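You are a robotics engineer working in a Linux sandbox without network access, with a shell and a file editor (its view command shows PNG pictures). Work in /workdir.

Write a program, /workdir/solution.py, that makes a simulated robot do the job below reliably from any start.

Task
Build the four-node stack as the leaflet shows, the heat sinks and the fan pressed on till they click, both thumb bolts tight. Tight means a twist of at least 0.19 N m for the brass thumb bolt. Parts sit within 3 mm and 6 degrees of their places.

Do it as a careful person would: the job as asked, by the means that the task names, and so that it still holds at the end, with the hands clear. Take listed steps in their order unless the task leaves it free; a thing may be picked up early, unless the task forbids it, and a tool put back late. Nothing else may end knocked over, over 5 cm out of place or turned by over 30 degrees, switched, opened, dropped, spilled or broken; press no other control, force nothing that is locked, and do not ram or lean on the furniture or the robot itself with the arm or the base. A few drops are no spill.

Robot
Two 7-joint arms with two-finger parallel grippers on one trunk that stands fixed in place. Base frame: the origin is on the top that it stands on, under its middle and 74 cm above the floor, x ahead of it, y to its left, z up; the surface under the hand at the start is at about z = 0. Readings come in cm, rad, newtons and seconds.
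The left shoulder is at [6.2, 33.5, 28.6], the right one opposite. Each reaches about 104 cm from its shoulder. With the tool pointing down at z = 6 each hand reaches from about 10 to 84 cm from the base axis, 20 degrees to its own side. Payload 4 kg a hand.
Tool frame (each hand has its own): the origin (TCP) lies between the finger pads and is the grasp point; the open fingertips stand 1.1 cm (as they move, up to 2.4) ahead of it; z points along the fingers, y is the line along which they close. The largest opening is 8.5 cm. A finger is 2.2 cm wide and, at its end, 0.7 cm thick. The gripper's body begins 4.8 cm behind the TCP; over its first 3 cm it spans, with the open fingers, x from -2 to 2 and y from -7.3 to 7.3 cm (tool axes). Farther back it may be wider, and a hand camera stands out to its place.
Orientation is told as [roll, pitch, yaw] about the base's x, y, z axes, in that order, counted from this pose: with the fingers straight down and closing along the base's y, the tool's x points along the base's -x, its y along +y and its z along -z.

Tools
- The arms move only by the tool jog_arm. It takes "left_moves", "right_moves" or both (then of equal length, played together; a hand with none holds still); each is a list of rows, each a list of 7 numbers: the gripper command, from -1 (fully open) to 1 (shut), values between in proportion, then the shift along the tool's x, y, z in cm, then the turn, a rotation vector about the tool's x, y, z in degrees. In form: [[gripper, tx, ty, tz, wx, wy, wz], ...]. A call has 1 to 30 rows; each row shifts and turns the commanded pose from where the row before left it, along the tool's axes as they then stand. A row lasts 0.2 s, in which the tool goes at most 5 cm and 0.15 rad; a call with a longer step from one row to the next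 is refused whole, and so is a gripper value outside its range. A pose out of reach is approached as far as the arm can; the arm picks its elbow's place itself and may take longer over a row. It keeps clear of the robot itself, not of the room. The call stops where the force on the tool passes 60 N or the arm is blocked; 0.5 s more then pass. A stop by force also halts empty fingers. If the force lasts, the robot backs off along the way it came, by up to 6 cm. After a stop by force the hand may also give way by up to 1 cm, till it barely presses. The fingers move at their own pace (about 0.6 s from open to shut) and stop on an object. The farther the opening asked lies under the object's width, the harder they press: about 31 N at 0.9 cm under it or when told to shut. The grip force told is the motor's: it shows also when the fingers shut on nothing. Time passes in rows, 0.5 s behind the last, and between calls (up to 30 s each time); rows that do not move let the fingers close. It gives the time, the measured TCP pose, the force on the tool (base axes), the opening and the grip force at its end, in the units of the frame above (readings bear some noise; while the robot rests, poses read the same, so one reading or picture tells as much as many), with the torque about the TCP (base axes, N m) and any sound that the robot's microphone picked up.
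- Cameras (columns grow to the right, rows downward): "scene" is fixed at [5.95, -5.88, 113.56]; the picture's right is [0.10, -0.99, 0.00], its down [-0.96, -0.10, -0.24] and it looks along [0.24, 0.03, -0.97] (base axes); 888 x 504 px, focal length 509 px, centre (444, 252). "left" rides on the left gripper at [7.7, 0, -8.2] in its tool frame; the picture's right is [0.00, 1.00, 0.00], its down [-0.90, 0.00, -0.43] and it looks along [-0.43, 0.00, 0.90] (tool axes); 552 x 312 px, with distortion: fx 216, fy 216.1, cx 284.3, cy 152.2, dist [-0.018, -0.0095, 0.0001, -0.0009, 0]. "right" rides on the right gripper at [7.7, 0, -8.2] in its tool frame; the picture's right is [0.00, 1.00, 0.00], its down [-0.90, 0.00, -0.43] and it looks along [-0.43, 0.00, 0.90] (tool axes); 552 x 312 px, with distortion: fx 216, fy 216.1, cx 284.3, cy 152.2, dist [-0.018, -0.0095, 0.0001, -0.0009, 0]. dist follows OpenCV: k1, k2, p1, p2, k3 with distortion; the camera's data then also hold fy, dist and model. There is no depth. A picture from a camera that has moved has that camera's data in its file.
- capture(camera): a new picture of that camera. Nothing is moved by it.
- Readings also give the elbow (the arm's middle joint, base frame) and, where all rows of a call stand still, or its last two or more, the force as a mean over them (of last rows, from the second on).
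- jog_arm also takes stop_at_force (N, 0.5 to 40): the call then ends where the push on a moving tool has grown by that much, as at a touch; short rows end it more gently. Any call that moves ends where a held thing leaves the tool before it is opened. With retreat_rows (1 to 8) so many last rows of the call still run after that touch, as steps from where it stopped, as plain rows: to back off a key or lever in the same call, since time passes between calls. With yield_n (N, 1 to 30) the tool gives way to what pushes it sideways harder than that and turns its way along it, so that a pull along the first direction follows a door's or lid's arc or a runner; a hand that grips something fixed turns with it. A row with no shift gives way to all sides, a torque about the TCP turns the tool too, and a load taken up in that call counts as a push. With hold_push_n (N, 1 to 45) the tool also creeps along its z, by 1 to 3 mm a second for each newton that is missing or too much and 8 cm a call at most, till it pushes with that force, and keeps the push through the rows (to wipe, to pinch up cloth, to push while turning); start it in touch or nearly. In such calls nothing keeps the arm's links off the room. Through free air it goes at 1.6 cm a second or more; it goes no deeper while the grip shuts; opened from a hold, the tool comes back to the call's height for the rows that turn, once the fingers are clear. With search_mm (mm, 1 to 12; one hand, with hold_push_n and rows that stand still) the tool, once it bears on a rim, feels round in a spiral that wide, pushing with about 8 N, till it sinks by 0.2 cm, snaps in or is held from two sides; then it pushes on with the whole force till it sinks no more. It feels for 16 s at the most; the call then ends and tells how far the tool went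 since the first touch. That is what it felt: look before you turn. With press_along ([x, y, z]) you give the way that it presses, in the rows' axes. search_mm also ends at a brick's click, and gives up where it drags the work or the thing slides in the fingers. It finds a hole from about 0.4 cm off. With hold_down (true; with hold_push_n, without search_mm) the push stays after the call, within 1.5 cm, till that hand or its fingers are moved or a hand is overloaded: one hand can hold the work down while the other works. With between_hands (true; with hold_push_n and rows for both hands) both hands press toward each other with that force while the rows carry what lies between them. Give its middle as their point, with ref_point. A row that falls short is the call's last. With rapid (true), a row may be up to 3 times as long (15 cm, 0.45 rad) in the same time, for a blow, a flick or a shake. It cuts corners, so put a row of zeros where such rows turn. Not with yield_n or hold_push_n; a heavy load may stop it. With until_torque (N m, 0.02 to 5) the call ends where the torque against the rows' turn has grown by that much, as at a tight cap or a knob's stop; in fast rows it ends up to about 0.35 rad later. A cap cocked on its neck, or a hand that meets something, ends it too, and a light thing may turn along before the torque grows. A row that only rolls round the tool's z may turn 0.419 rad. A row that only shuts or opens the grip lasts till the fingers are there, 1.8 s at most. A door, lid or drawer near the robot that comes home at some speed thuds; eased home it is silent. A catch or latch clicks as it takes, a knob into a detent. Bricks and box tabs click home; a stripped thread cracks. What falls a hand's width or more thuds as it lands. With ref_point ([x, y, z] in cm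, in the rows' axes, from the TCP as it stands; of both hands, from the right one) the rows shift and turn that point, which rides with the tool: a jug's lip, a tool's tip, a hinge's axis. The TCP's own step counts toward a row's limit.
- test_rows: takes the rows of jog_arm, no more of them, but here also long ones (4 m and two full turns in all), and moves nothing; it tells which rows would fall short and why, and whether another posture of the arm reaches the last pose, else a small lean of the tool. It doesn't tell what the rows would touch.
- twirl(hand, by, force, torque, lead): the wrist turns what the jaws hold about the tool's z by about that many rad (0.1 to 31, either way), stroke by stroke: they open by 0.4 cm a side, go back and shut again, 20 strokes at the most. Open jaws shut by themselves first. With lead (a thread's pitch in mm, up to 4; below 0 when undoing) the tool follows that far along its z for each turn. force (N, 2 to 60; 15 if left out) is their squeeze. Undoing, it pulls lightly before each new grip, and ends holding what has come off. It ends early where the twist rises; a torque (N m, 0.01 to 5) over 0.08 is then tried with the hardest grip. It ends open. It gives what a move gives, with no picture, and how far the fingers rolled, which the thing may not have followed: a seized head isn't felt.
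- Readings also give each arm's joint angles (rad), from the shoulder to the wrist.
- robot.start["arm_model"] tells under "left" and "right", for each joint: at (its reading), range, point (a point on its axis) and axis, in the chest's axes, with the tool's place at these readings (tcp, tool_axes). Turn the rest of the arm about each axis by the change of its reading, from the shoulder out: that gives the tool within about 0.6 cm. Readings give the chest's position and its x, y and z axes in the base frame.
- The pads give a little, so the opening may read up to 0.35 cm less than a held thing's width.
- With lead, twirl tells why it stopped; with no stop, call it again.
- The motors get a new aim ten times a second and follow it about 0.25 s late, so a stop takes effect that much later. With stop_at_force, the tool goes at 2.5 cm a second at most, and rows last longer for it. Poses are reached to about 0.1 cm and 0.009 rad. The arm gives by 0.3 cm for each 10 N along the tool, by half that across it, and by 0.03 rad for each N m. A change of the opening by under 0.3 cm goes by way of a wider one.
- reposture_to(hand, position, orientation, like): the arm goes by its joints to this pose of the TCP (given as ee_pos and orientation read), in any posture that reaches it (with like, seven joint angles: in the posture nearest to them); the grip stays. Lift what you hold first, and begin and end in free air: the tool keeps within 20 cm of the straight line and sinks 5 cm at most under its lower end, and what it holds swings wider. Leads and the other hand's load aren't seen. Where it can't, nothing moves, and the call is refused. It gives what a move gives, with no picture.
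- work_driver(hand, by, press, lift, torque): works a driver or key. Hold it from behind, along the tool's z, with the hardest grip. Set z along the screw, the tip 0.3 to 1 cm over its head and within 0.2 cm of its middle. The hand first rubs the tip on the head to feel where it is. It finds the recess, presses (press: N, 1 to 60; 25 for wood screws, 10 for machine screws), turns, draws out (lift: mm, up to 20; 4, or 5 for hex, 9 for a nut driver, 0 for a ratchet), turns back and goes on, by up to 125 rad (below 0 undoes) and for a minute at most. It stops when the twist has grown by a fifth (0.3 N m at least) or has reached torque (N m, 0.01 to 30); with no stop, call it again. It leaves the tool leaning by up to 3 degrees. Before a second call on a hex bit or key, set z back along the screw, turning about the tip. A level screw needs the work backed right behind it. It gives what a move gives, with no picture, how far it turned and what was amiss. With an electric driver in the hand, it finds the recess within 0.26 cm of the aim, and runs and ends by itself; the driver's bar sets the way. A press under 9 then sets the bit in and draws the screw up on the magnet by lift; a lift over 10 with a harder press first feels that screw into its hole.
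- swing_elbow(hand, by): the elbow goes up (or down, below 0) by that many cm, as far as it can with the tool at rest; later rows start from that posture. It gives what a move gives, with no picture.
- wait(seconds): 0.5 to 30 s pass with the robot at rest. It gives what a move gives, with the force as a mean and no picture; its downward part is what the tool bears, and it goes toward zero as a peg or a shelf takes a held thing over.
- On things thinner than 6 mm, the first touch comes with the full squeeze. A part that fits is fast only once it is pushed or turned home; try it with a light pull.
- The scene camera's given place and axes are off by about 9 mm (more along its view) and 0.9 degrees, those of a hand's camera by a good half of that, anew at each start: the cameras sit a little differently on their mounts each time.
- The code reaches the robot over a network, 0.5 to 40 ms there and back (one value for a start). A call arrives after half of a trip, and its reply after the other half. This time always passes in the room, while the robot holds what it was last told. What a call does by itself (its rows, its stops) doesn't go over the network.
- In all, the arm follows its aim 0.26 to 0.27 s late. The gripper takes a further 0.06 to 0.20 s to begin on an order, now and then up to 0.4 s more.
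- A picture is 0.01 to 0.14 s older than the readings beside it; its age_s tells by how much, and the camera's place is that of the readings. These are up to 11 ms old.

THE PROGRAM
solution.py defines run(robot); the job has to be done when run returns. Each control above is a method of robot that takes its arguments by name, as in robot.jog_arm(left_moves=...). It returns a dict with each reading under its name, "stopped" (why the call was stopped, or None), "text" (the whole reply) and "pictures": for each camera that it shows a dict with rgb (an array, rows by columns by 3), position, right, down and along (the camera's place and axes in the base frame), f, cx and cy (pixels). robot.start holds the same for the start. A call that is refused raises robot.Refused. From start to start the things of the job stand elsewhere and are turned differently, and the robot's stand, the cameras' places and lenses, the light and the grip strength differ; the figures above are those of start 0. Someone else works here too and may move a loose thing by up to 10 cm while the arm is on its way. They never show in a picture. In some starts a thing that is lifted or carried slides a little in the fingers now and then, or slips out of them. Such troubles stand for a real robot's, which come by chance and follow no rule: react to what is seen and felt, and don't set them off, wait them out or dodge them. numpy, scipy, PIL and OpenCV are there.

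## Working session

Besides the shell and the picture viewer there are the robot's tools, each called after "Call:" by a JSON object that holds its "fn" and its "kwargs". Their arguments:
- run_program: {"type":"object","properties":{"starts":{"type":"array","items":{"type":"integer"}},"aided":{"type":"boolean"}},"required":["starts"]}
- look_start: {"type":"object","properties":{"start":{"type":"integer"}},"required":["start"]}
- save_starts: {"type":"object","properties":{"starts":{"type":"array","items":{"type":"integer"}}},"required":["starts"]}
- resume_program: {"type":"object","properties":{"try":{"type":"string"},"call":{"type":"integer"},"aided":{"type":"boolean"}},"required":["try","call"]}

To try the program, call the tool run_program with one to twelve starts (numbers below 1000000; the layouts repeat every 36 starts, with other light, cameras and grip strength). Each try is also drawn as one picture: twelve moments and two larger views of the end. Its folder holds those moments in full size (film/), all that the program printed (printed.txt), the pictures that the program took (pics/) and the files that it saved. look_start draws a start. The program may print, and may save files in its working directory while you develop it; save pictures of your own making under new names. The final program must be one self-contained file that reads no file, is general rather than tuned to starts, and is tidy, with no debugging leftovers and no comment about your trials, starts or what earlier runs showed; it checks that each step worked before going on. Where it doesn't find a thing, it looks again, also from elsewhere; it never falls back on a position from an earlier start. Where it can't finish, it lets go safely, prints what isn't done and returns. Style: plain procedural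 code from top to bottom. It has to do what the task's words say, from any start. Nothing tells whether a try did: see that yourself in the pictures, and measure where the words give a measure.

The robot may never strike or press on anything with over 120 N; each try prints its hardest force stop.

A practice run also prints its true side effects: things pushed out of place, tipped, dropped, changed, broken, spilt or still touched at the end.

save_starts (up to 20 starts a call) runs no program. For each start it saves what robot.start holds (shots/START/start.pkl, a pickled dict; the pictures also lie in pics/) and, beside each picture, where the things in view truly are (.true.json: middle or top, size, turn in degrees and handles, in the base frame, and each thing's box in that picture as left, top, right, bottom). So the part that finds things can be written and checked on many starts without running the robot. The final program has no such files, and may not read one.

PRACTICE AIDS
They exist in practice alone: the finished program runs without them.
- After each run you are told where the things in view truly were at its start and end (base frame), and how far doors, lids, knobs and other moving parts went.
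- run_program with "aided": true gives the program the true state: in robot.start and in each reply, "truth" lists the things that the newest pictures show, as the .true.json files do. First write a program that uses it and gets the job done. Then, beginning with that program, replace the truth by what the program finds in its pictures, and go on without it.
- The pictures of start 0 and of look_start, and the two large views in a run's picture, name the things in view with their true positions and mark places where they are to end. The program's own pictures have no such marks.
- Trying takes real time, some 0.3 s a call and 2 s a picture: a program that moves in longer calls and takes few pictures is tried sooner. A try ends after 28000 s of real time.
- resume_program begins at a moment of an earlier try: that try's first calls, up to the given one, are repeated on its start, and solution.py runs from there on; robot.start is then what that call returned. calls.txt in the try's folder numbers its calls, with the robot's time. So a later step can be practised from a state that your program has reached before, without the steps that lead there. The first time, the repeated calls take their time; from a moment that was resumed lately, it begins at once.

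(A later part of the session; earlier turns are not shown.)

```bash
cd /workdir && cat src/60_plan.py
```

```text
# ---------------------------------------------------------------- choosing grasps

PICK_GAP, RELEASE_GAP = 0.8, 0.45   # how much wider than a part the fingers open
USUAL_RISE = 5.0                    # from this height the hand comes straight down
NO_WAY = 30                         # the cost of what can't be done
MOST_SKEW = {"heat sink": (45, 10), "drive": (30, 35), "bolt": (0, 0)}   # yaw and roll in degrees
LEANS = (0, -10, 10, -20, 20, -32, 32, -45, 45, -56, 56)


def grasps_on(kind, frame, width, length, top, floors, cost, slides=(0,), leans=LEANS):
    """Grasps on two faces that lie `width` apart along a frame's y, with the fingers down to one of the `floors`."""
    pad = np.array([[x, 0, finger_reach(width) - z] for x in spaced(-1.1, 1.1, 0.2) for z in spaced(0, 2.4, 0.06)])
    parts = np.vstack([finger_solids(width + 0.1, width + PICK_GAP), hand_solids(width + PICK_GAP)])
    grasps = []
    for (rank, floor), slide, lean, flip in product(enumerate(floors), slides, leans, (0, 180)):
        dip = 1.1 * np.sin(np.radians(lean))
        tool = shift(slide - dip, 0, floor + abs(dip)) @ turn(1, lean) @ pose_of([0, 0, finger_reach(width)], TOOL_DOWN)
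        touching, pose = apply(tool, pad), frame @ tool @ turn(2, flip)
        share = np.mean((abs(touching[:, 0]) < length / 2) & (touching[:, 2] < top))
        if share > 0.06 and clearance(placed(parts, pose), MODELS[kind]["solids"])[0] > 0:
            grasps.append({"pose": pose, "width": width, "cost": cost + 0.6 * rank + 0.3 * abs(slide) + 0.1 / share})
    return grasps


def tumbling_grasps(kind, axes):
    """Slanting grasps over each edge of a block, whose fingers stay clear of the bench on both faces opposite."""
    centre, half = MODELS[kind]["hull"][0, :3], MODELS[kind]["hull"][0, 12:15]
    grasps = []
    for frame in Rotation.create_group("O").as_matrix().round():
        long, wide, high = abs(frame).T @ half
        for lean in (33, 45, 57) if frame[axes, 1].any() else ():
            way = turn(1, lean)[:3, 2]
            tip = np.minimum(0.8 * way, np.array([long, 9, high]) - 0.17 - 1.1 * way[::-1])
            pose = pose_of(centre, frame) @ shift(*tip) @ turn(1, lean) @ shift(0, 0, -finger_reach(2 * wide))
            grasps.append({"pose": pose, "width": 2 * wide, "cost": 1.5})
    return grasps


def build_grasps():
    straight, crosswise, from_below = np.eye(4), turn(2, 90), turn(0, 180)
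    deck = grasps_on(DECKS[0], shift(0, 3.9, 0), 1.8, 7.8, 1.2, [0.45], 0, (0, -2, 2))
    for (x, y), side, way in product(BOLT_HOLES, (-1, 1), (straight, crosswise)):
        deck += grasps_on(DECKS[0], shift(side * x, y, 0) @ way, 1.5, 1.5, 2.8, [0.6, 1.35], 3)
    grasps = {kind: deck for kind in DECKS}
    grasps["board"] = (grasps_on("board", shift(3.0, 0.05, 0), 5.2, 1.5, 1.5, [0.35], 0, (0, -0.4, 0.4))
                       + grasps_on("board", shift(0.3, 0, 0), 5.6, 7, 0.16, [-0.08], 1.5, (0, -1.2), [0])
                       + grasps_on("board", shift(3.4, 0, 0) @ crosswise, 1.9, 5, 1.6, [0.35, 0.8], 0.8, (0, -1, 1))
                       + grasps_on("board", shift(2.6, 0, 0) @ from_below, 5.6, 3, 0, [-0.9], 1.5))
    grasps["drive"] = (grasps_on("drive", straight, 1.1, 7, 2.2, [1.1, 1.45], 0, (0, -2, 2))
                       + grasps_on("drive", crosswise, 7, 1.1, 2.2, [0.2, 1.1], 1.5, (0, -1.15, 1.15)))
    grasps["heat sink"] = (grasps_on("heat sink", crosswise, 2.8, 2.2, 1.3, [0.45, 0.15], 0)
                           + grasps_on("heat sink", straight, 2.2, 2.8, 1.3, [0.45, 0.15], 0.4))
    grasps["roof"] = sum((grasps_on("roof", way, 5.68, 5.68, 1.1, [0.43], 0) for way in (straight, crosswise)), [])
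    for y in (-3.65, 3.65):
        grasps["roof"] += grasps_on("roof", shift(0, y, 0) @ from_below, 3.1, 4, 0, [-0.8], 1.5, (0, -0.5, 0.5))
    grasps["fan"] = grasps_on("fan", straight, 5, 5, 2, [1.0], 0, (0, -1.2, 1.2))
    grasps["bolt"] = grasps_on("bolt", straight, KNOB_WIDTH, 2.2, KNOB_TOP, [KNOB_BOTTOM - 0.3], 0, (0, -0.45, 0.45),
                               (*LEANS, -70, 70, -86, 86))
    for kind, some in grasps.items():
        MODELS[kind]["grasps"] = [dict(grasp, pose=twin @ grasp["pose"]) for twin in twins(kind, straight) for grasp in some]
    for kind, axes in (("drive", [0]), ("heat sink", [0, 1, 2]), ("fan", [0, 1])):
        MODELS[kind]["grasps"] += tumbling_grasps(kind, axes)
    for side in (-90, 90):
        MODELS["drive"]["grasps"] += grasps_on("drive", shift(0, 0, 1.1) @ turn(0, side), 2.2, 7, 0.55, [-0.4], 1, (0, -2, 2))


def lifted(tools, height):
    """Tool poses raised as steeply as the fingers can slide off what lies between them."""
    raised = np.array(tools)
    closing = raised[..., :3, 1]
    raised[..., :3, 3] += height * unit([0, 0, 1] - closing * closing[..., 2:])
    return raised


def points_down(tools):
    return (tools[..., 2, 2] < -0.3) & (abs(tools[..., 2, 1]) < 0.65)


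def tool_margins(hand, tools, spans, rise, others):
    """The free space beside the fingers and around the hand on the way down to each tool pose.

    `spans` holds for each the narrowest and the widest opening.
    """
    knobs = [solids_of([np.tile(middle("bolt", one["pose"]), 2)], radius=1.25) for one in others if one["kind"] == "bolt"]
    room = np.vstack([thing_solids(others, "solids"), *knobs, wall_solids(), robot_solids(hand, False)])
    spans, near, far = np.broadcast_to(spans, (len(tools), 2)), np.zeros(len(tools)), np.zeros(len(tools))
    for span in np.unique(spans, axis=0):
        mine = (spans == span).all(axis=1)
        fingers, body = finger_solids(*span), hand_solids(span[1])
        near[mine] = np.min([clearance(placed(fingers, lifted(tools[mine], height)), room, 0.4) for height in (0, 2)], axis=0)
        near[mine] -= clearance(placed(fingers, tools[mine]), bench_solids(-0.15)) < 0
        far[mine] = np.min([clearance(placed(body, lifted(tools[mine], height)), np.vstack([room, bench_solids()]), 2.0)
                            for height in (0, rise / 2, rise)], axis=0)
    return near, far


def grasp_costs(hand, tools, spans, rise, others):
    """What it costs to come down to each tool pose (infinite if blocked or out of reach), and the postures above."""
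    costs, starts = np.full(len(tools), np.inf), np.zeros((len(tools), 7))
    usable = np.flatnonzero(points_down(tools))
    joints, found = postures(hand, *[lifted(tools[usable], height) for height in (rise, rise / 2, -0.4)])
    usable, joints = usable[found], joints[:, found]
    near, far = tool_margins(hand, tools[usable], np.broadcast_to(spans, (len(tools), 2))[usable], rise, others)
    lean = np.degrees(np.arccos(np.minimum(-tools[usable, 2, 2], 1)))
    slack = (ARMS[hand]["limits"] - abs(joints)).min(axis=(0, 2))
    cost = 12 * (0.4 - near) ** 2 + 0.8 * (2.0 - far) + (lean / 42) ** 2 + 3 * np.maximum(0.3 - slack, 0) + abs(joints[0, :, 2])
    costs[usable], starts[usable] = np.where((near > 0.03) & (far > 0.3), cost, np.inf), joints[0]
    return costs, starts


def rise_of(kind, pose):
    """How high above this pose a part is clear of what it sits in."""
    if kind != "bolt" or pose[2, 2] < 0.9:
        return USUAL_RISE
    return ROD_LENGTH + 1.7 if np.linalg.norm(pose[:2, 3] - STACK[0]["pose"][:2, 3]) < 7.4 else 6.0


def miss_costs(tools):
    """Tool poses like those that have failed before are tried later."""
    return sum(0.8 * alike(tools, missed, 3, 180) + 2 * alike(tools, missed, 1, 12) for missed in MISSES)


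def cheapest(plans):
    return min(plans, key=lambda plan: plan["cost"], default={"cost": NO_WAY})


def plan_picks(thing, askew=0):
    """The ways to grasp a thing and lift it, the cheapest first.

    In `askew` more random tries the hand comes turned and tilted, and the squeeze brings the thing in line.
    """
    kind, others = thing["kind"], standing(thing)
    above = [shift(0, 0, height) @ thing["pose"] for height in (0.7, 1.5, 2.5)]
    loose = [one for one in others if "grasps" in MODELS[one["kind"]] and not one["seated"]]
    grasps = [grasp for grasp in MODELS[kind]["grasps"] if points_down(thing["pose"] @ grasp["pose"])]
    if not grasps or clearance(placed(MODELS[kind]["solids"], above), thing_solids(loose, "solids")).min() < -0.15:
        return []
    skews = RANDOM.uniform(-1, 1, (askew, 2)) * (RANDOM.random((askew, 2)) < [0.8, 0.5]) * MOST_SKEW.get(kind, (30, 10))
    yaws, rolls = np.radians(np.r_[np.zeros((len(grasps), 2)), skews]).T
    grasps += [grasps[i] for i in RANDOM.integers(len(grasps), size=askew)]
    poses, widths, own = [np.array([grasp[key] for grasp in grasps]) for key in ("pose", "width", "cost")]
    openings, picks = widths + PICK_GAP + np.ceil(12 * abs(np.sin(yaws)) + 5 * abs(rolls)) / 5, thing["pose"] @ poses
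    tips = picks[:, :3, 3] + 2 * picks[:, :3, 2] + np.outer(abs(rolls), [0, 0, 0.3])
    tilts = Rotation.from_rotvec(rolls[:, None] * unit(np.cross(picks[:, :3, 1], [0, 0, 1]))).as_matrix()
    picks[:, :3, :3] = turns(2, yaws) @ tilts @ picks[:, :3, :3]
    picks[:, :3, 3] = tips - 2 * picks[:, :3, 2]
    plans = []
    for hand in HANDS:
        costs, starts = grasp_costs(hand, picks, np.c_[widths, openings], rise_of(kind, thing["pose"]), others)
        costs += own + miss_costs(picks) + 3 * abs(yaws) + 6 * abs(rolls)
        plans += [{"thing": thing, "hand": hand, "grasp": grasps[i], "tool": picks[i], "opening": openings[i],
                   "posture": starts[i], "cost": costs[i]} for i in np.flatnonzero(np.isfinite(costs) & (openings < 8.5))]
    return sorted(plans, key=lambda plan: plan["cost"])


def plan_move(picks, goals, job):
    """Extends ways to pick a thing up into the best ways to carry it to one of the goal poses."""
    plans = []
    for hand in HANDS:
        mine = {id(pick["grasp"]): pick for pick in picks[::-1] if pick["hand"] == hand}
        mine = sorted(mine.values(), key=lambda pick: pick["cost"])
        if not mine or not len(goals):
            continue
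        thing = mine[0]["thing"]
        tools = goals @ np.array([pick["grasp"]["pose"] for pick in mine])[:, None]
        pairs = np.argwhere(points_down(tools))[:1200]
        widths, costs, starts = map(np.array, zip(*[(pick["grasp"]["width"], pick["cost"], pick["posture"]) for pick in mine]))
        release, ends = grasp_costs(hand, tools[tuple(pairs.T)], widths[pairs[:, :1]] + [0, RELEASE_GAP],
                                    rise_of(thing["kind"], goals[0]), standing(thing))
        costs = costs[pairs[:, 0]] + release + 0.1 * abs(ends - starts[pairs[:, 0]]).max(axis=1)
        for i in np.argsort(costs)[:min(np.isfinite(costs).sum(), 5)]:
            plans.append(dict(mine[pairs[i, 0]], job=job, goal=goals[pairs[i, 1]], arrival=ends[i], cost=costs[i]))
    return plans


def attitudes(kind):
    """The ways to put a part down: upright, then on a side or so tilted that it sinks upright, then upside down."""
    if kind == "bolt":
        return [twins(kind, np.eye(4)), twins(kind, turn(0, 86))]
    tilts = (-90, 90) if kind in (*SMALL_PARTS, "fan") else (-62, -35, 35, 62)
    return [[np.eye(4)], [turn(axis, tilt) for axis in range(2 - (kind == "drive")) for tilt in tilts], [turn(0, 180)]]


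def free_places(thing, ways):
    """Poses on bare spots of the bench, or for an upright bolt in its holder, where a thing can be put down."""
    kind, side = thing["kind"], STATE["side wall"]
    if kind == "bolt" and ways[0][2, 2] > 0.9:
        holes = [holder["pose"] @ shift(x, 0, HOLDER_FLOOR) for holder in of_kind("holder") for x in (-2.5, 2.5)]
        holes = [hole for hole in holes if all(one is thing or distance(hole, one["pose"]) > 1 for one in of_kind(kind))]
        return np.reshape([hole @ way for hole in holes for way in ways], (-1, 4, 4))
    room = np.vstack([thing_solids(standing(thing)), wall_solids(), robot_solids("left", False)])
    rests = [laid(kind, way) for way in ways]
    poses = np.array([shift(x, y, 0) @ turn(2, yaw) @ rests[i % len(rests)] for i, (x, y, yaw) in
                      enumerate(RANDOM.uniform([10, side + 8, 0], [STATE["back wall"] - 24, side + 82, 360], (3000, 3)))])
    space = clearance(placed(MODELS[kind]["hull"], poses), room, 3.0)
    cramped = sum(np.maximum(apart - np.linalg.norm(poses[:, :2, 3] - centre[:2], axis=1), 0)
                  for centre, apart in ((ARMS["right"]["points"][0], 28), (STACK[0]["pose"][:, 3], 22)))
    best = np.argsort(0.075 * cramped - space + 9 * (space < 0.5), kind="stable")[:100]
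    return poses[best[space[best] > 0.5]]


def supposing(thing, pose, judge):
    """What `judge` says of a thing if it lay in another pose."""
    here, thing["pose"] = thing["pose"], pose
    verdict = judge(thing)
    thing["pose"] = here
    return verdict


def move_cost(thing, goals):
    return cheapest(plan_move(plan_picks(thing), goals, "detour"))["cost"] if len(goals) else 0


def plan_detour(thing, onward=()):
    """Ways to put a thing down on a free spot, upright if that can be done, from which it can be carried onward."""
    picks, plans = plan_picks(thing, 4000), []
    for stage, ways in enumerate(attitudes(thing["kind"]) if picks else []):
        goals = free_places(thing, ways)
        for plan in plan_move(picks, goals, "detour"):
            plan["cost"] += 2 + 4 * stage + supposing(thing, plan["goal"], lambda one: move_cost(one, onward))
            plans.append(plan)
        if cheapest(plans)["cost"] < 14 + 6 * stage:
            break
        onward = goals if len(goals) else onward
    return plans


def pick_cost(thing):
    return cheapest(plan_picks(thing, 600))["cost"]


def pushing_tools(spot, heading, choices):
    """Poses of the shut fingers behind a spot; each choice holds two leans, a twist, and how far back and aside."""
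    along, across, twist = np.radians(choices[:, :3]).T
    rotations = turns(2, np.radians(heading)) @ turns(1, along) @ turns(0, across) @ turns(2, twist) @ TOOL_DOWN
    tools = np.tile(np.eye(4), (len(choices), 1, 1))
    tools[:, :3, :3], tools[:, :3, 3] = rotations, spot - choices[:, 3:] @ turn(2, heading)[:3, :2].T
    tools[:, 2, 3] += abs(rotations[:, 2]) @ [1.1, 0.8, 0]
    return tools @ shift(0, 0, -finger_reach(0))


def best_pushing_tools(hand, thing, spot, heading, length):
    """Narrows random pushing poses down to those with the most room, and gives them with their strokes."""
    low, high = np.array([[-55, -45, -180, 1.0, -0.4], [55, 45, 180, 2.6, 0.4]])
    choices, way = RANDOM.uniform(low, high, (240, 5)), turn(2, heading)[:3, 0]
    for scatter in 0.1 * 0.7 ** np.arange(7):
        tools, strokes = pushing_tools(spot, heading, choices), np.outer(length + choices[:, 3] - 0.9, way)
        ends = np.array([shift(*stroke) for stroke in strokes]) @ tools
        margins = [tool_margins(hand, poses, (0, 0), USUAL_RISE, others)
                   for poses, others in ((tools, standing()), ((tools + ends) / 2, standing(thing)), (ends, standing(thing)))]
        near, far = np.min(margins, axis=0)
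        merit = np.minimum(4 * near, far) - 2 * ~postures(hand, tools, ends)[1]
        order = np.argsort(0.4 * abs(np.sin(np.radians(2 * choices[:, 2]))) + np.hypot(*choices[:, :2].T) / 150 - merit)[:10]
        if merit.max() < 0.3 - 20 * scatter or merit[order].min() > 1.5:
            break
        choices = np.clip(np.repeat(choices[order], 10, axis=0) + RANDOM.normal(0, scatter, (100, 5)) * (high - low), low, high)
    order = order[merit[order] > 0.25]
    return tools[order], strokes[order]


def plan_push(thing, lengths, onward):
    """Ways to shove a thing over the bench with shut fingers; `onward` tells what it costs to go on from there."""
    kind, here = thing["kind"], thing["pose"]
    hull = placed(MODELS[kind]["hull"], here)[0, -1:]
    room = np.vstack([thing_solids(standing(thing), "solids"), wall_solids(), robot_solids("left", False)])
    plans = []
    for heading in range(0, 360, 10):
        way = turn(2, heading)[:3, 0]
        spot = hull[0, :3] + ray_depths(hull[0, :3], way[None], hull)[0, 0] * way - [0, 0, extents(hull)[0, 2] - 0.15]
        squareness = abs(way @ axes_of(hull[0])).max()
        own = 4 + squareness * np.sqrt(1.0001 - squareness ** 2) * np.linalg.norm(hull[0, 12:15])
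        runs = np.arange(0, max(lengths) + 0.1, 0.75)
        space = clearance(placed(MODELS[kind]["hull"], [shift(*way * run + [0, 0, 0.1]) @ here for run in runs]), room, 0.5)
        free, some = [length for length in lengths if space[runs <= length].min() > space[0] - 0.05], []
        for hand in HANDS:
            for length in free:
                tools, strokes = best_pushing_tools(hand, thing, spot, heading, length)
                costs, starts = grasp_costs(hand, tools, (0, 0), USUAL_RISE, standing())
                if not np.isfinite(costs).any():
                    break
                some += [{"job": "push", "thing": thing, "hand": hand, "tool": tool, "opening": 0, "posture": start,
                          "stroke": stroke, "length": length, "cost": cost}
                         for tool, stroke, start, cost in zip(tools, strokes, starts, costs + own + miss_costs(tools))]
        later = {length: supposing(thing, shift(*way * length) @ here, onward) + 0.15 * length for length in free if some}
        for plan in some:
            plan["cost"] += min(cost + 5 * (length > plan["length"]) for length, cost in later.items() if length >= plan["length"])
            plan["goal"] = shift(*way * plan["length"]) @ here  #DEV
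        plans += [plan for plan in some if np.isfinite(plan["cost"])]
    return plans


def plan_strokes(hole, others):
    """Clockwise strokes with which a hand can turn the bolt in a hole, straight from above."""
    grasp = pose_of([0, 0, KNOB_BOTTOM + 0.1 + finger_reach(KNOB_WIDTH)], TOOL_DOWN)
    tools = np.array([shift(*hole[:3, 3]) @ turn(2, -yaw) @ grasp for yaw in range(0, 510, 10)])
    plans = []
    for hand in HANDS:
        costs, joints = grasp_costs(hand, tools, (KNOB_WIDTH, KNOB_WIDTH + 1.0), 4.0, others)
        for first in range(36):
            for last in range(first + 1, first + 16):
                if np.isinf(costs[[first, last]]).any() or abs(joints[last] - joints[last - 1]).max() > 0.25:
                    break
                plans.append({"hand": hand, "tool": tools[first], "posture": joints[first], "angle": 10 * (last - first),
                              "cost": costs[first:last + 1].max() + 30 / (last - first)})
    return [plan for plan in plans if plan["angle"] >= 40]


def stroke_cost(base):
    """What it will cost to tighten both bolts of a stack built on this base."""
    height = BASE_HEIGHT + len(DECKS) * DECK_HEIGHT + 1.0 - ROD_LENGTH
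    return sum(cheapest(plan_strokes(base["pose"] @ shift(*hole, height), of_kind("leaflet")))["cost"] for hole in BOLT_HOLES)


def seat_of(kind):
    """The seated part on which the next part of a kind goes, and its pose on that part."""
    deck = next((thing for thing in STACK[::-1] if thing["kind"] in DECKS), STACK[0])
    latest = {thing["kind"]: thing for thing in STACK}
    if kind == "board":
        return deck, shift(0, -1.7, 0.8)
    if kind == "drive":
        return deck, shift(0, 3.9, 0.3)
    if kind == "heat sink":
        return latest["board"], shift(-1.2, 0, 0.34)
    if kind == "fan":
        return latest["roof"], shift(0, 0, 0.3)
    if kind == "bolt":
        first_taken = "bolt" in latest and step_between(latest["roof"]["pose"], latest["bolt"]["pose"])[0] < 0
        return latest["roof"], shift(*BOLT_HOLES[int(first_taken)], 1.0 - ROD_LENGTH + THREAD_LENGTH)
    return deck, shift(0, 0, BASE_HEIGHT if deck is STACK[0] else DECK_HEIGHT)


def seat_pose(kind):
    support, offset = seat_of(kind)
    return support["pose"] @ offset


def next_plans(kind):
    """Ways to bring a part of a kind nearer to its seat: straight there, by a free spot, by a push or by clearing around it."""
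    seats = seat_pose(kind)[None]
    loose = [thing for thing in THINGS if "grasps" in MODELS[thing["kind"]] and not thing["seated"]]
    wanted = [thing for thing in loose if thing["kind"] == kind]
    plans = [plan for thing in wanted for plan in plan_move(plan_picks(thing), seats, "seat")]
    if cheapest(plans)["cost"] > 4.5:
        plans += [plan for thing in wanted for plan in plan_detour(thing, seats)]
    if cheapest(plans)["cost"] > 11:
        plans += [plan for thing in wanted if rise_of(kind, thing["pose"]) == USUAL_RISE and pick_cost(thing) > 9
                  for plan in plan_push(thing, (3, 6, 9, 12), pick_cost)]
    if cheapest(plans)["cost"] >= NO_WAY:
        covers = [thing for thing in loose if thing["kind"] == "board" and thing["pose"][2, 3] > 0.3 and not wanted]
        neighbours = [thing for thing in loose if thing["kind"] not in (kind, "bolt")
                      and any(distance(thing["pose"], one["pose"]) < 10 for one in wanted)]
        plans += [plan for thing in covers + neighbours for plan in plan_detour(thing)]
    return plans
```

```bash
cd /workdir && cat src/70_handle.py src/80_job.py; cat dev/drop.py; cat dev/trace.py; cat dev/build.sh; cat dev/m.sh
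```

```text
# ---------------------------------------------------------------- picking and placing

SEAT_DEPTHS = {"drive": 0.9, "heat sink": 0.24, "fan": 0.8}
CLICKING = ("heat sink", "fan")


def screens_for(*things):
    return thing_solids([one for one in THINGS if not any(one is thing for thing in things)], "solids")


def let_go(hand):
    """Opens the fingers a little and draws them up and away."""
    arm = ARMS[hand]
    arm["load"]["pose"] = tool_pose(hand) @ arm["load"]["in hand"]
    set_opening(hand, max(arm["load"]["width"], reading(hand, "opening")) + RELEASE_GAP)
    arm["load"] = None
    move_line(hand, lifted(arm["aim"], USUAL_RISE), 1.0, stop_at_force=15)


def approach(plan):
    """Brings the fingers down beside a thing, after a last look that it is still there; tells whether they got there."""
    thing, hand, kind = plan["thing"], plan["hand"], plan["thing"]["kind"]
    set_opening(hand, plan["opening"])
    if not travel(hand, plan["posture"]):
        return False
    above = ARMS[hand]["aim"]
    pose, score = fit(kind, thing["pose"], [take_view(hand)], screens_for(thing), RESTING / 3, rounds=(6, 1))
    if kind == "bolt" and pose[2, 2] > 0.9:
        pose = shift(*(pose - thing["pose"])[:3, 3]) @ thing["pose"]
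    LOG("last look", kind, round(score, 2), step_between(thing["pose"], pose) * [10, 10, 10, 57, 57, 57])  #DEV
    if score < 0.08 or not same_pose(kind, pose, thing["pose"], 0.3, 6):
        if not alike(MISSES, plan["tool"], 4, 180).any():
            return False
        pose = thing["pose"]
    tool, thing["pose"] = pose @ inverse(thing["pose"]) @ plan["tool"], pose
    move_line(hand, tool, 0.5, stop_at_force=6)
    if distance(tool_pose(hand), tool) < 0.35:
        return True
    move_line(hand, above, 1.0)
    return False


def push(plan):
    """Shoves a thing along the bench; tells whether the fingers went all the way."""
    hand = plan["hand"]
    if not approach(plan):
        return False
    done = move_line(hand, shift(*plan["stroke"]) @ ARMS[hand]["aim"], 0.4,
                     stop_at_force=25 if plan["thing"]["kind"] == "base" else 6)
    move_line(hand, shift(*-0.6 * unit(plan["stroke"])) @ ARMS[hand]["aim"], 0.5)
    move_line(hand, lifted(ARMS[hand]["aim"], USUAL_RISE), 1.0, stop_at_force=15)
    return done


def pick_up(plan):
    """Grasps a thing and lifts it; tells whether the hand then holds it."""
    thing, hand, width = plan["thing"], plan["hand"], plan["grasp"]["width"]
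    arm, rise = ARMS[hand], rise_of(thing["kind"], thing["pose"])
    if not approach(plan):
        return False
    tool, tip = arm["aim"], shift(0, 0, 2)
    offset = step_between(tool_pose(hand) @ tip, thing["pose"] @ plan["grasp"]["pose"] @ tip) * [1, 0, 1, 0, 1, 0]
    thing["in hand"] = tip @ nudge(offset) @ inverse(plan["grasp"]["pose"] @ tip)
    thing["width"], arm["load"] = width, thing
    least = width - 0.4 if plan["job"] == "seat" else 0.7
    if least < set_opening(hand, 0) < plan["opening"] - 0.5:
        move_line(hand, lifted(tool, rise), 0.5, stop_at_force=15)
        if load_lost(hand) or distance(tool_pose(hand), tool) > rise - 1:
            return not load_lost(hand)
        move_line(hand, tool, 0.5, stop_at_force=6)
    set_opening(hand, plan["opening"])
    arm["load"] = None
    move_line(hand, lifted(tool, rise), 1.0)
    return False


def check_load(hand, view):
    """Measures how the load sits in the fingers, where it may have slid down and turned."""
    load = ARMS[hand]["load"]
    kind, pads = load["kind"], view["tool"] @ shift(0, 0, 1.8)
    tight, wide = np.array([0.06, 0.04, 0.03, 0.005, 0.01, 0.01]), np.array([0.2, 0.04, 0.15, 0.01, 0.08, 0.01])
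    if kind in ("heat sink", "drive", "bolt"):
        wide = tight * [1, 1, 4, 1, 1, 1]
    pose, score = fit(kind, load["pose"], [view], thing_solids([]), tight, pads, (6, 1))
    slid, slid_score = max((fit(kind, shift(0, 0, -drop) @ load["pose"], [view], thing_solids([]), wide, pads, (30, 10, 1))
                            for drop in (0.1, 0.35, 0.6, 0.85)), key=lambda entry: entry[1])
    LOG("in hand", round(score, 2), step_between(pads, pose @ inverse(load["pose"]) @ pads) * [10, 10, 10, 57, 57, 57], round(slid_score, 2), step_between(pads, slid @ inverse(load["pose"]) @ pads) * [10, 10, 10, 57, 57, 57], "SLID" * int(slid_score > 1.25 * score))  #DEV
    load["pose"] = slid if slid_score > 1.25 * score else pose
    load["in hand"] = inverse(view["tool"]) @ load["pose"]


def check_plate(view):
    """The pose of the stack's top plate in a picture; None if its place is in plain sight and it is not there."""
    plate, screens = top_plate(), screens_for(top_plate())
    pose, score = fit(plate["kind"], plate["pose"], [view], screens, RESTING / 3, rounds=(10, 1))
    LOG("support", plate["kind"], round(score, 2), round(exposure(plate["kind"], plate["pose"], view, screens), 2), step_between(plate["pose"], pose) * [10, 10, 10, 57, 57, 57])  #DEV
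    if score < 0.1:
        return None if exposure(plate["kind"], plate["pose"], view, screens) > 0.3 else plate["pose"]
    if plate is STACK[0] or not same_pose(plate["kind"], pose, plate["pose"], 0.25, 2):
        move_stack(pose)
    return pose


def measured_seat(kind, plate_pose, view):
    """Where the next part has to go. Plates are set halfway toward the stack's axis, so that the bolt holes stay in line."""
    support, offset = seat_of(kind)
    pose = plate_pose @ inverse(top_plate()["pose"]) @ support["pose"]
    if kind in (*DECKS, "roof"):
        pose = support["pose"] @ nudge(step_between(support["pose"], pose) / 2)
    if kind == "heat sink":
        pose = fit("board", pose, [view], screens_for(support), RESTING / 4, rounds=(6, 1))[0]
    return pose @ offset


def heard_snap():
    return "snap" in STATE["reply"]["text"].partition("heard")[2]


def set_down(hand, tool, start, force):
    """Lowers the load from `start` cm above a tool pose until it bears; tells how much too high it stays."""
    if move_line(hand, lifted(tool, start), 1.0, stop_at_force=6):
        move_line(hand, lifted(tool, -0.5), 0.15, stop_at_force=force)
    LOG("down", (tool_pose(hand) - tool)[:3, 3] * 10)  #DEV
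    return tool_pose(hand)[2, 3] - tool[2, 3]


def spiral(tool, number, stretch):
    """One of the level shifts of a tool that cover a growing oval, long in the way that a load can slide."""
    x, y = 0.06 * np.sqrt(number) * np.array([stretch * np.cos(2.4 * number), np.sin(2.4 * number)])
    return shift(*x * np.cross(tool[:3, 1], [0, 0, 1]) + y * tool[:3, 1] * [1, 1, 0]) @ tool


def insert(hand, goal):
    """Feels the load into its seat, trying all around the measured place; tells whether it went in."""
    load = ARMS[hand]["load"]
    tool, depth = goal @ inverse(load["in hand"]), SEAT_DEPTHS.get(load["kind"], 0.6)
    heights = [depth]
    for number in range(11):
        heights.append(set_down(hand, spiral(tool, number, 1.3), max(heights) + 0.4, 4))
        sunk = heights[-1] < max(0.3 * depth, max(heights[1:]) - 0.85 * depth)
        if load["kind"] in CLICKING:
            if sunk and not heard_snap():
                move_line(hand, lifted(ARMS[hand]["aim"], -1), 0.1, stop_at_force=14)
            sunk = heard_snap()
        if load_lost(hand) or heights[-1] > depth + 1:
            break
        if sunk:
            return not move_line(hand, lifted(ARMS[hand]["aim"], -0.6), 0.1, stop_at_force=4)
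        move_line(hand, lifted(ARMS[hand]["aim"], max(heights) + 0.3 - heights[-1]), 1.0)
    return False


def insert_bolt(hand, goal):
    """Feeds a bolt down its hole, feeling around wherever its tip meets a rim; tells whether it went to the bottom."""
    tool, height, number = goal @ inverse(ARMS[hand]["load"]["in hand"]), rise_of("bolt", goal) - 1.6, 0
    while number < 30 and not load_lost(hand):
        reached = set_down(hand, spiral(tool, number, 2.0), height + 0.4, 2.5)
        if reached < 0.3:
            return not load_lost(hand)
        if reached < height - 2.2:
            tool, height, number = spiral(tool, number, 2.0), reached, 0
        number += 1
        move_line(hand, lifted(ARMS[hand]["aim"], max(height - reached, 0) + 0.3), 1.0)
    return False


def sits_well(hand, thing, goal):
    """Whether the part that the hand has just let go of is seen in its seat, if need be from more sides."""
    views = [take_view(hand)]
    for more, spread in ((0, RESTING / 3), (2, LOOSE / 3)):
        views += look_around(middle(thing["kind"], goal), more)
        pose, score = fit(thing["kind"], goal, views, screens_for(thing), spread, rounds=(10, 1))
        LOG("after", thing["kind"], round(score, 2), step_between(goal, pose) * [10, 10, 10, 57, 57, 57])  #DEV
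        if score > (0.1 if more else 0.17) and same_pose(thing["kind"], pose, goal, 0.25, 4):
            return True
    return False


def seat_load(plan):
    """Carries the load to the stack, sets it in its seat and lets go; tells whether it sits there."""
    thing, hand, kind = plan["thing"], plan["hand"], plan["thing"]["kind"]
    for _ in range(2):
        if load_lost(hand) or not travel(hand, plan["arrival"]):
            return False
        view = take_view(hand)
        plate_pose = None if load_lost(hand) else check_plate(view)
        if plate_pose is None:
            return False
        check_load(hand, view)
        goal = measured_seat(kind, plate_pose, view)
        if insert_bolt(hand, goal) if kind == "bolt" else insert(hand, goal):
            let_go(hand)
            return kind in CLICKING or sits_well(hand, thing, goal)
        move_line(hand, lifted(ARMS[hand]["aim"], view["tool"][2, 3] - tool_pose(hand)[2, 3]), 0.5, stop_at_force=15)
    return False


def set_aside(hand, goals=()):
    """Puts the load down at one of the goals or else on any free spot; failing that, on what is right below it."""
    load = ARMS[hand]["load"]
    for places in [goals] + [free_places(load, ways) for ways in attitudes(load["kind"])]:
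        if load_lost(hand) or not len(places):
            continue
        tools, rise = places @ inverse(load["in hand"]), rise_of(load["kind"], places[0])
        costs, joints = grasp_costs(hand, tools, (load["width"], load["width"] + RELEASE_GAP), rise, standing())
        best = np.argmin(costs + 0.3 * abs(joints - reading(hand, "joint angles")).max(axis=1))
        if np.isfinite(costs[best]) and travel(hand, joints[best]):
            if rise > USUAL_RISE:
                insert_bolt(hand, places[best])
            else:
                set_down(hand, tools[best], 1.5, 3)
            break
    else:
        if not load_lost(hand):
            move_line(hand, shift(0, 0, 2.5 - tool_pose(hand)[2, 3]) @ ARMS[hand]["aim"], 0.5, stop_at_force=3)
    let_go(hand)


def carry_out(plan):
    """Pushes, moves or seats a thing as planned, and leaves the hand empty; tells whether that worked."""
    hand = plan["hand"]
    if plan["job"] == "push":
        return push(plan)
    worked = pick_up(plan) and (plan["job"] == "detour" or seat_load(plan))
    if ARMS[hand]["load"]:
        seat_missed = not worked and not load_lost(hand)
        set_aside(hand, [plan["goal"]] * (plan["job"] == "detour"))
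        if seat_missed:
            find_stack()
    return worked


def install(kind):
    """Puts the next part of a kind on the stack; tells whether it is there."""
    surveys = 0
    for attempt in range(24):
        plans = next_plans(kind)
        plan = cheapest(plans)
        if (plan["cost"] >= NO_WAY and surveys < 3) or attempt % 10 == 9:
            surveys += 1
            LOG("NOTE survey for", kind, plan["cost"])  #DEV
            search_bench(kind, 2.0 * surveys)
            continue
        if not plans:
            break
        thing, place, seated = plan["thing"], plan["thing"]["pose"], False
        LOG("PLAN", kind, plan["job"] if thing["sure"] else "look", plan["thing"]["kind"] * (plan["thing"]["kind"] != kind), plan["hand"], round(plan["cost"], 1), DESC(plan["thing"]["pose"]), "to " + DESC(plan["goal"]) if plan["job"] != "seat" else "", "tool", DESC(inverse(plan["thing"]["pose"]) @ plan["tool"]), round(plan["opening"], 1), plan.get("stroke", ""))  #DEV
        if thing["sure"] and carry_out(plan):
            seated = plan["job"] == "seat"
        elif thing["sure"]:
            LOG("MISS")  #DEV
            MISSES.append(plan["tool"])
            thing["sure"] = False
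        if not seated and find_again(thing) and thing["kind"] == kind and kind not in CLICKING:
            seated = same_pose(kind, thing["pose"], seat_pose(kind), 0.25, 4)
        if seated:
            thing.update(seated=True, pose=seat_pose(kind))
            STACK.append(thing)
        if thing["kind"] == "board" and place[2, 3] > 0.3 and distance(place, thing["pose"]) > 5:
            look_under(place)
        if seated:
            return True
    return False


# ---------------------------------------------------------------- the bolts

RUNNING_TORQUE = 0.1
FINAL_TORQUES = (0.27, 0.25, 0.235, 0.22)   # N m, less each time the knob slips; the task asks for at least 0.19


def make_room():
    """Shoves the bare base away from the robot's column if no hand could turn a bolt where it stands."""
    for _ in range(3):
        cost = stroke_cost(STACK[0])
        plans = [plan for plan in plan_push(STACK[0], (1.5, 3, 4.5), stroke_cost) if plan["cost"] < cost] if cost > 14 else []
        LOG("ROOM", cost, cheapest(plans)["cost"], cheapest(plans).get("stroke"))  #DEV
        if not plans:
            return
        if not push(cheapest(plans)):
            MISSES.append(cheapest(plans)["tool"])
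        find_stack()


def turn_down(hand, start, angle):
    """Turns a knob stroke by stroke, held lightly while it runs free; tells whether it twice bore a final torque."""
    turned, firm, holds, slips = 0.0, False, 0, 0
    whole_thread = 360 * THREAD_LENGTH / THREAD_PITCH
    for _ in range(150):
        move_line(hand, start, 3.5)
        set_opening(hand, 0 if firm else KNOB_WIDTH - 0.4)
        stroke, pace, torque = (40, 0.6, FINAL_TORQUES[min(slips, 3)]) if firm else (angle, 3.5, RUNNING_TORQUE)
        move_line(hand, start @ turn(2, stroke) @ shift(0, 0, THREAD_PITCH * stroke / 360), pace, until_torque=torque)
        resisted = stopped_by("torque")
        turned += np.degrees(step_between(start, tool_pose(hand))[5])
        LOG("stroke", round(turned), firm, resisted, reading(hand, "ft_force"), reading(hand, "ft_torque")[2], reading(hand, "finger_force"))  #DEV
        start = shift(*np.clip(0.004 * reading(hand, "ft_force"), -0.03, 0.03) * [1, 1, 0]) @ start
        holds = holds + 1 if firm and resisted else 0
        slips = slips if resisted else (slips + 1) * firm
        firm = resisted or turned > 1.15 * whole_thread
        set_opening(hand, KNOB_WIDTH + 1.0)
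        if holds == 2 or turned > 1.4 * whole_thread:
            break
    move_line(hand, start, 3.5)
    return holds == 2


def knob_offset(bolt, hole, view):
    """How far a bolt's knob is seen from where it sits when screwed home, as a shift."""
    spread = np.array([0.05, 0.05, 0.15, 1e-5, 1e-5, 1e-5])
    fits = [fit("bolt", shift(0, 0, rise) @ hole, [view], screens_for(bolt), spread, rounds=(10, 1)) for rise in (0, THREAD_LENGTH)]
    LOG("knob", *[((pose - hole)[:3, 3] * 10, round(score, 2)) for pose, score in fits])  #DEV
    return (max(fits, key=lambda entry: entry[1])[0] - hole)[:3, 3]


def tighten(bolt):
    """Screws a bolt that stands in its hole down to the final torque; tells whether it is then tight and home."""
    home = inverse(top_plate()["pose"]) @ shift(0, 0, -THREAD_LENGTH) @ bolt["pose"]
    for _ in range(3):
        plans = plan_strokes(top_plate()["pose"] @ home, standing(bolt))
        if not plans:
            return False
        plan = min(plans, key=lambda one: one["cost"] + np.sum(miss_costs(one["tool"])))
        hand = plan["hand"]
        LOG("TIGHTEN", hand, plan["angle"], plan["cost"], plan["posture"])  #DEV
        MISSES.append(plan["tool"])
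        set_opening(hand, KNOB_WIDTH + 1.0)
        view = take_view(hand) if travel(hand, plan["posture"]) else None
        roof = check_plate(view) if view else None
        if roof is None:
            find_stack()
            continue
        start = plan["tool"].copy()
        start[:2, 3] = (roof @ home)[:2, 3] + knob_offset(bolt, roof @ home, view)[:2]
        move_line(hand, lifted(start, 3.0))
        tight = move_line(hand, start, 0.5, stop_at_force=5) and turn_down(hand, start, plan["angle"])
        move_line(hand, lifted(start, 4.0), 1.0)
        view = take_view(hand)
        roof = check_plate(view)
        if tight and roof is not None and knob_offset(bolt, roof @ home, view)[2] < 0.6 * THREAD_LENGTH:
            return True
    return False


# ---------------------------------------------------------------- the job

def build(undone):
    """Works through the list of steps and strikes out each one that is done."""
    first_survey()
    for attempt in (1, 2):
        if not of_kind("base"):
            search_bench("base", 3.0 * attempt)
    if not of_kind("base"):
        return
    STACK.extend(of_kind("base"))
    STACK[0]["seated"] = True
    for thing in standing(*STACK):
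        if thing["kind"] in ORDER and not thing["sure"]:
            find_again(thing)
    make_room()
    for kind in ORDER:
        if not install(kind):
            return
        undone.remove(f"fit the {kind}")
    for bolt in [thing for thing in STACK if thing["kind"] == "bolt"]:
        if tighten(bolt):
            undone.remove("tighten a bolt")


def run(robot):
    for collection in (STATE, ARMS, THINGS, STACK, MISSES):
        collection.clear()
    STATE.update(robot=robot, reply=robot.start)
    for hand in HANDS:
        learn_arm(hand)
    build_part_models()
    build_fixture_models()
    build_grasps()
    undone = [f"fit the {kind}" for kind in ORDER] + ["tighten a bolt"] * 2
    try:
        build(undone)
    except robot.Refused as refusal:
        print("The robot refused a call:", refusal)
    for hand in sorted(HANDS, key=parked):
        if ARMS[hand]["load"]:
            set_aside(hand)
        park(hand)
    print("Not done: " + ", ".join(undone) if undone else "The stack is built and both bolts are tight.")
    LOG("RESULT", undone)  #DEV

# dev only: lets go of loads on purpose to exercise the recovery
_CAP=4200
_rp=reposture; _DR=np.random.default_rng(); _dropped=set()
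def reposture(hand,start,end):
    l=ARMS[hand]['load']
    if l and id(l) not in _dropped and not load_lost(hand) and _DR.random()<{'bolt':.45,'fan':.5,'roof':.35,'drive':.2}.get(l['kind'],.12):
        _dropped.add(id(l)); _rp(hand,start,start+(end-start)*_DR.uniform(.15,.9))
        LOG('NOTE DROP',l['kind'],DESC(tool_pose(hand)@l['in hand']))
        set_opening(hand,l['width']+1); set_opening(hand,0); return False
    return _rp(hand,start,end)


# ---- development tracing
import pickle as _pk, time as _tm, traceback as _tb
_CAP=globals().get('_CAP',3200); _T0=_tm.time(); _N={'calls':0,'view':0}
def LOG(*a):
    with open('log.txt','a') as f:
        with np.printoptions(precision=2,suppress=True,linewidth=250): print(f"[{_N['calls']} {STATE.get('reply',{}).get('time_s',0):.0f}s r{_tm.time()-_T0:.0f} c{_tm.process_time():.0f}]",*a,file=f)
class _Spy:
    def __init__(s,r): s.r=r; s.start=r.start; s.Refused=r.Refused
    def __getattr__(s,n):
        def f(**k):
            if STATE['reply']['time_s']>_CAP: raise SystemError('time cap')
            try: r=getattr(s.r,n)(**k)
            except s.Refused as e: LOG('REFUSED',n,str(e)[:200],k.get('position'),k.get('like')); raise
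            _N['calls']+=1
            if n not in('capture','wait','test_rows'):
                h=k.get('hand') or ('left' if 'left_moves' in k else 'right')
                ex=[l[:230] for l in r['text'].split('\n') if not l.startswith(('left_','right_','time_s','chest','left joints','right joints'))]
                ex=['TOUCH' if 'as much as was asked' in e else e for e in ex]
                dq=f" dq={abs(np.array(k['like'])-r[h+'_joint angles']).max():.2f}" if 'like' in k else ''
                LOG('  .',n[:5],h[0],np.array(r[h+'_ee_pos']),np.degrees(r[h+'_orientation']).round(1),'F',np.array(r[h+'_ft_force']),'o',r[h+'_opening'],dq,{a:b for a,b in k.items() if a not in('hand','position','orientation','like','left_moves','right_moves')} or '',*ex)
            if n=='capture' and r.get('truth'): _N['truth']=r['truth']; _truth(r,k['camera'])
            return r
        return f
_NAMES={'stack base':'base','node board':'board','silver drive':'drive','white roof':'roof','black heat sink':'heat sink','brass thumb bolt':'bolt','black fan':'fan'}
_said=set()
def _truth(r,h):
    l=ARMS[h]['load']
    if l: l['pose']=tool_pose(h)@l['in hand']
    for t in r['truth']:
        k=_NAMES.get(t['name'],t['name']); c=[u for u in THINGS if u['kind']==k]
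        if not c: continue
        mid=lambda u: apply(u['pose'],[0,0,KNOB_TOP/2]) if k=='bolt' else middle(k,u['pose'])
        u=min(c,key=lambda u:np.linalg.norm(mid(u)-t['centre'])); d=t['centre']-mid(u)
        if u is l and np.linalg.norm(d)<3: LOG('TRUE load',k,'off(tool mm)',d@tool_pose(h)[:3,:3]*10,'tilt',t['tilt'],round(np.degrees(np.arccos(min(u['pose'][2,2],1)))))
        elif np.linalg.norm(d)>.35 and (k,*t['centre']) not in _said: _said.add((k,*t['centre'])); LOG('TRUE differs',k,t['centre'],t['yaw'],t['tilt'],'by',d)
_mv=make_view
def make_view(hand,picture):
    v=_mv(hand,picture); v['id']=_N['view']; _N['view']+=1
    _pk.dump({'view':v,'stack':STACK,'arms':ARMS,'things':THINGS,'state':{k:(x if k!='reply' else {a:b for a,b in x.items() if a!='pictures'}) for k,x in STATE.items() if k not in('robot','views')},'calls':_N['calls'],'truth':_N.get('truth')},open(f"v{v['id']:03d}.pkl",'wb'))
    LOG('  view',v['id'],hand); return v
_run=run
def run(robot):
    try: _run(_Spy(robot))
    except SystemError as e: LOG('STOP',e)
    except Exception: LOG('CRASH',_tb.format_exc()); raise
    finally: LOG('END')
def DESC(p): return f"[{p[0,3]:.2f} {p[1,3]:.2f} {p[2,3]:.2f}] yaw {np.degrees(np.arctan2(p[1,0],p[0,0])):.1f} tilt {np.degrees(np.arccos(np.clip(p[2,2],-1,1))):.1f}"
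cd /workdir; cat src/*.py $* dev/trace.py > solution.py; python -m pyflakes solution.py 2>/dev/null; python -c "compile(open('/workdir/solution.py').read(),'s','exec')"; date
# m.sh RUN_START : short story: only plans that are not plain, or that were followed by trouble
sh /workdir/dev/l.sh $1 "PLAN|MISS|TIGHT|ROOM|RESULT|stack|REFUS|CRASH|Error|NOTE|STOP|again|way up|TRUE diff|left the tool" | sed -E 's/tool \[.*//; s/ by \[.*//; s/TRUE differs/TRUE/; s/heat sink/sink/g; s/-?0\.00\]/0]/g; s/ tilt 0\.0//g; s/found again/  ag/; s/(  ag.*yaw.*) \[.*/\1/; s/([0-9]\.[0-9]{2})[0-9]+/\1/g; s/ [0-9]+s\]/]/; s/(TIGHTEN [a-z]+ [0-9]+).*/\1/; s/ yaw (-?[0-9]+)\.[0-9]/ y\1/g' | awk '/PLAN/&&/ seat /{ held=$0; next} {if(held&&/MISS|TRUE|NOTE/) print held; held=""; print}' | cut -c1-${2:-125}
```

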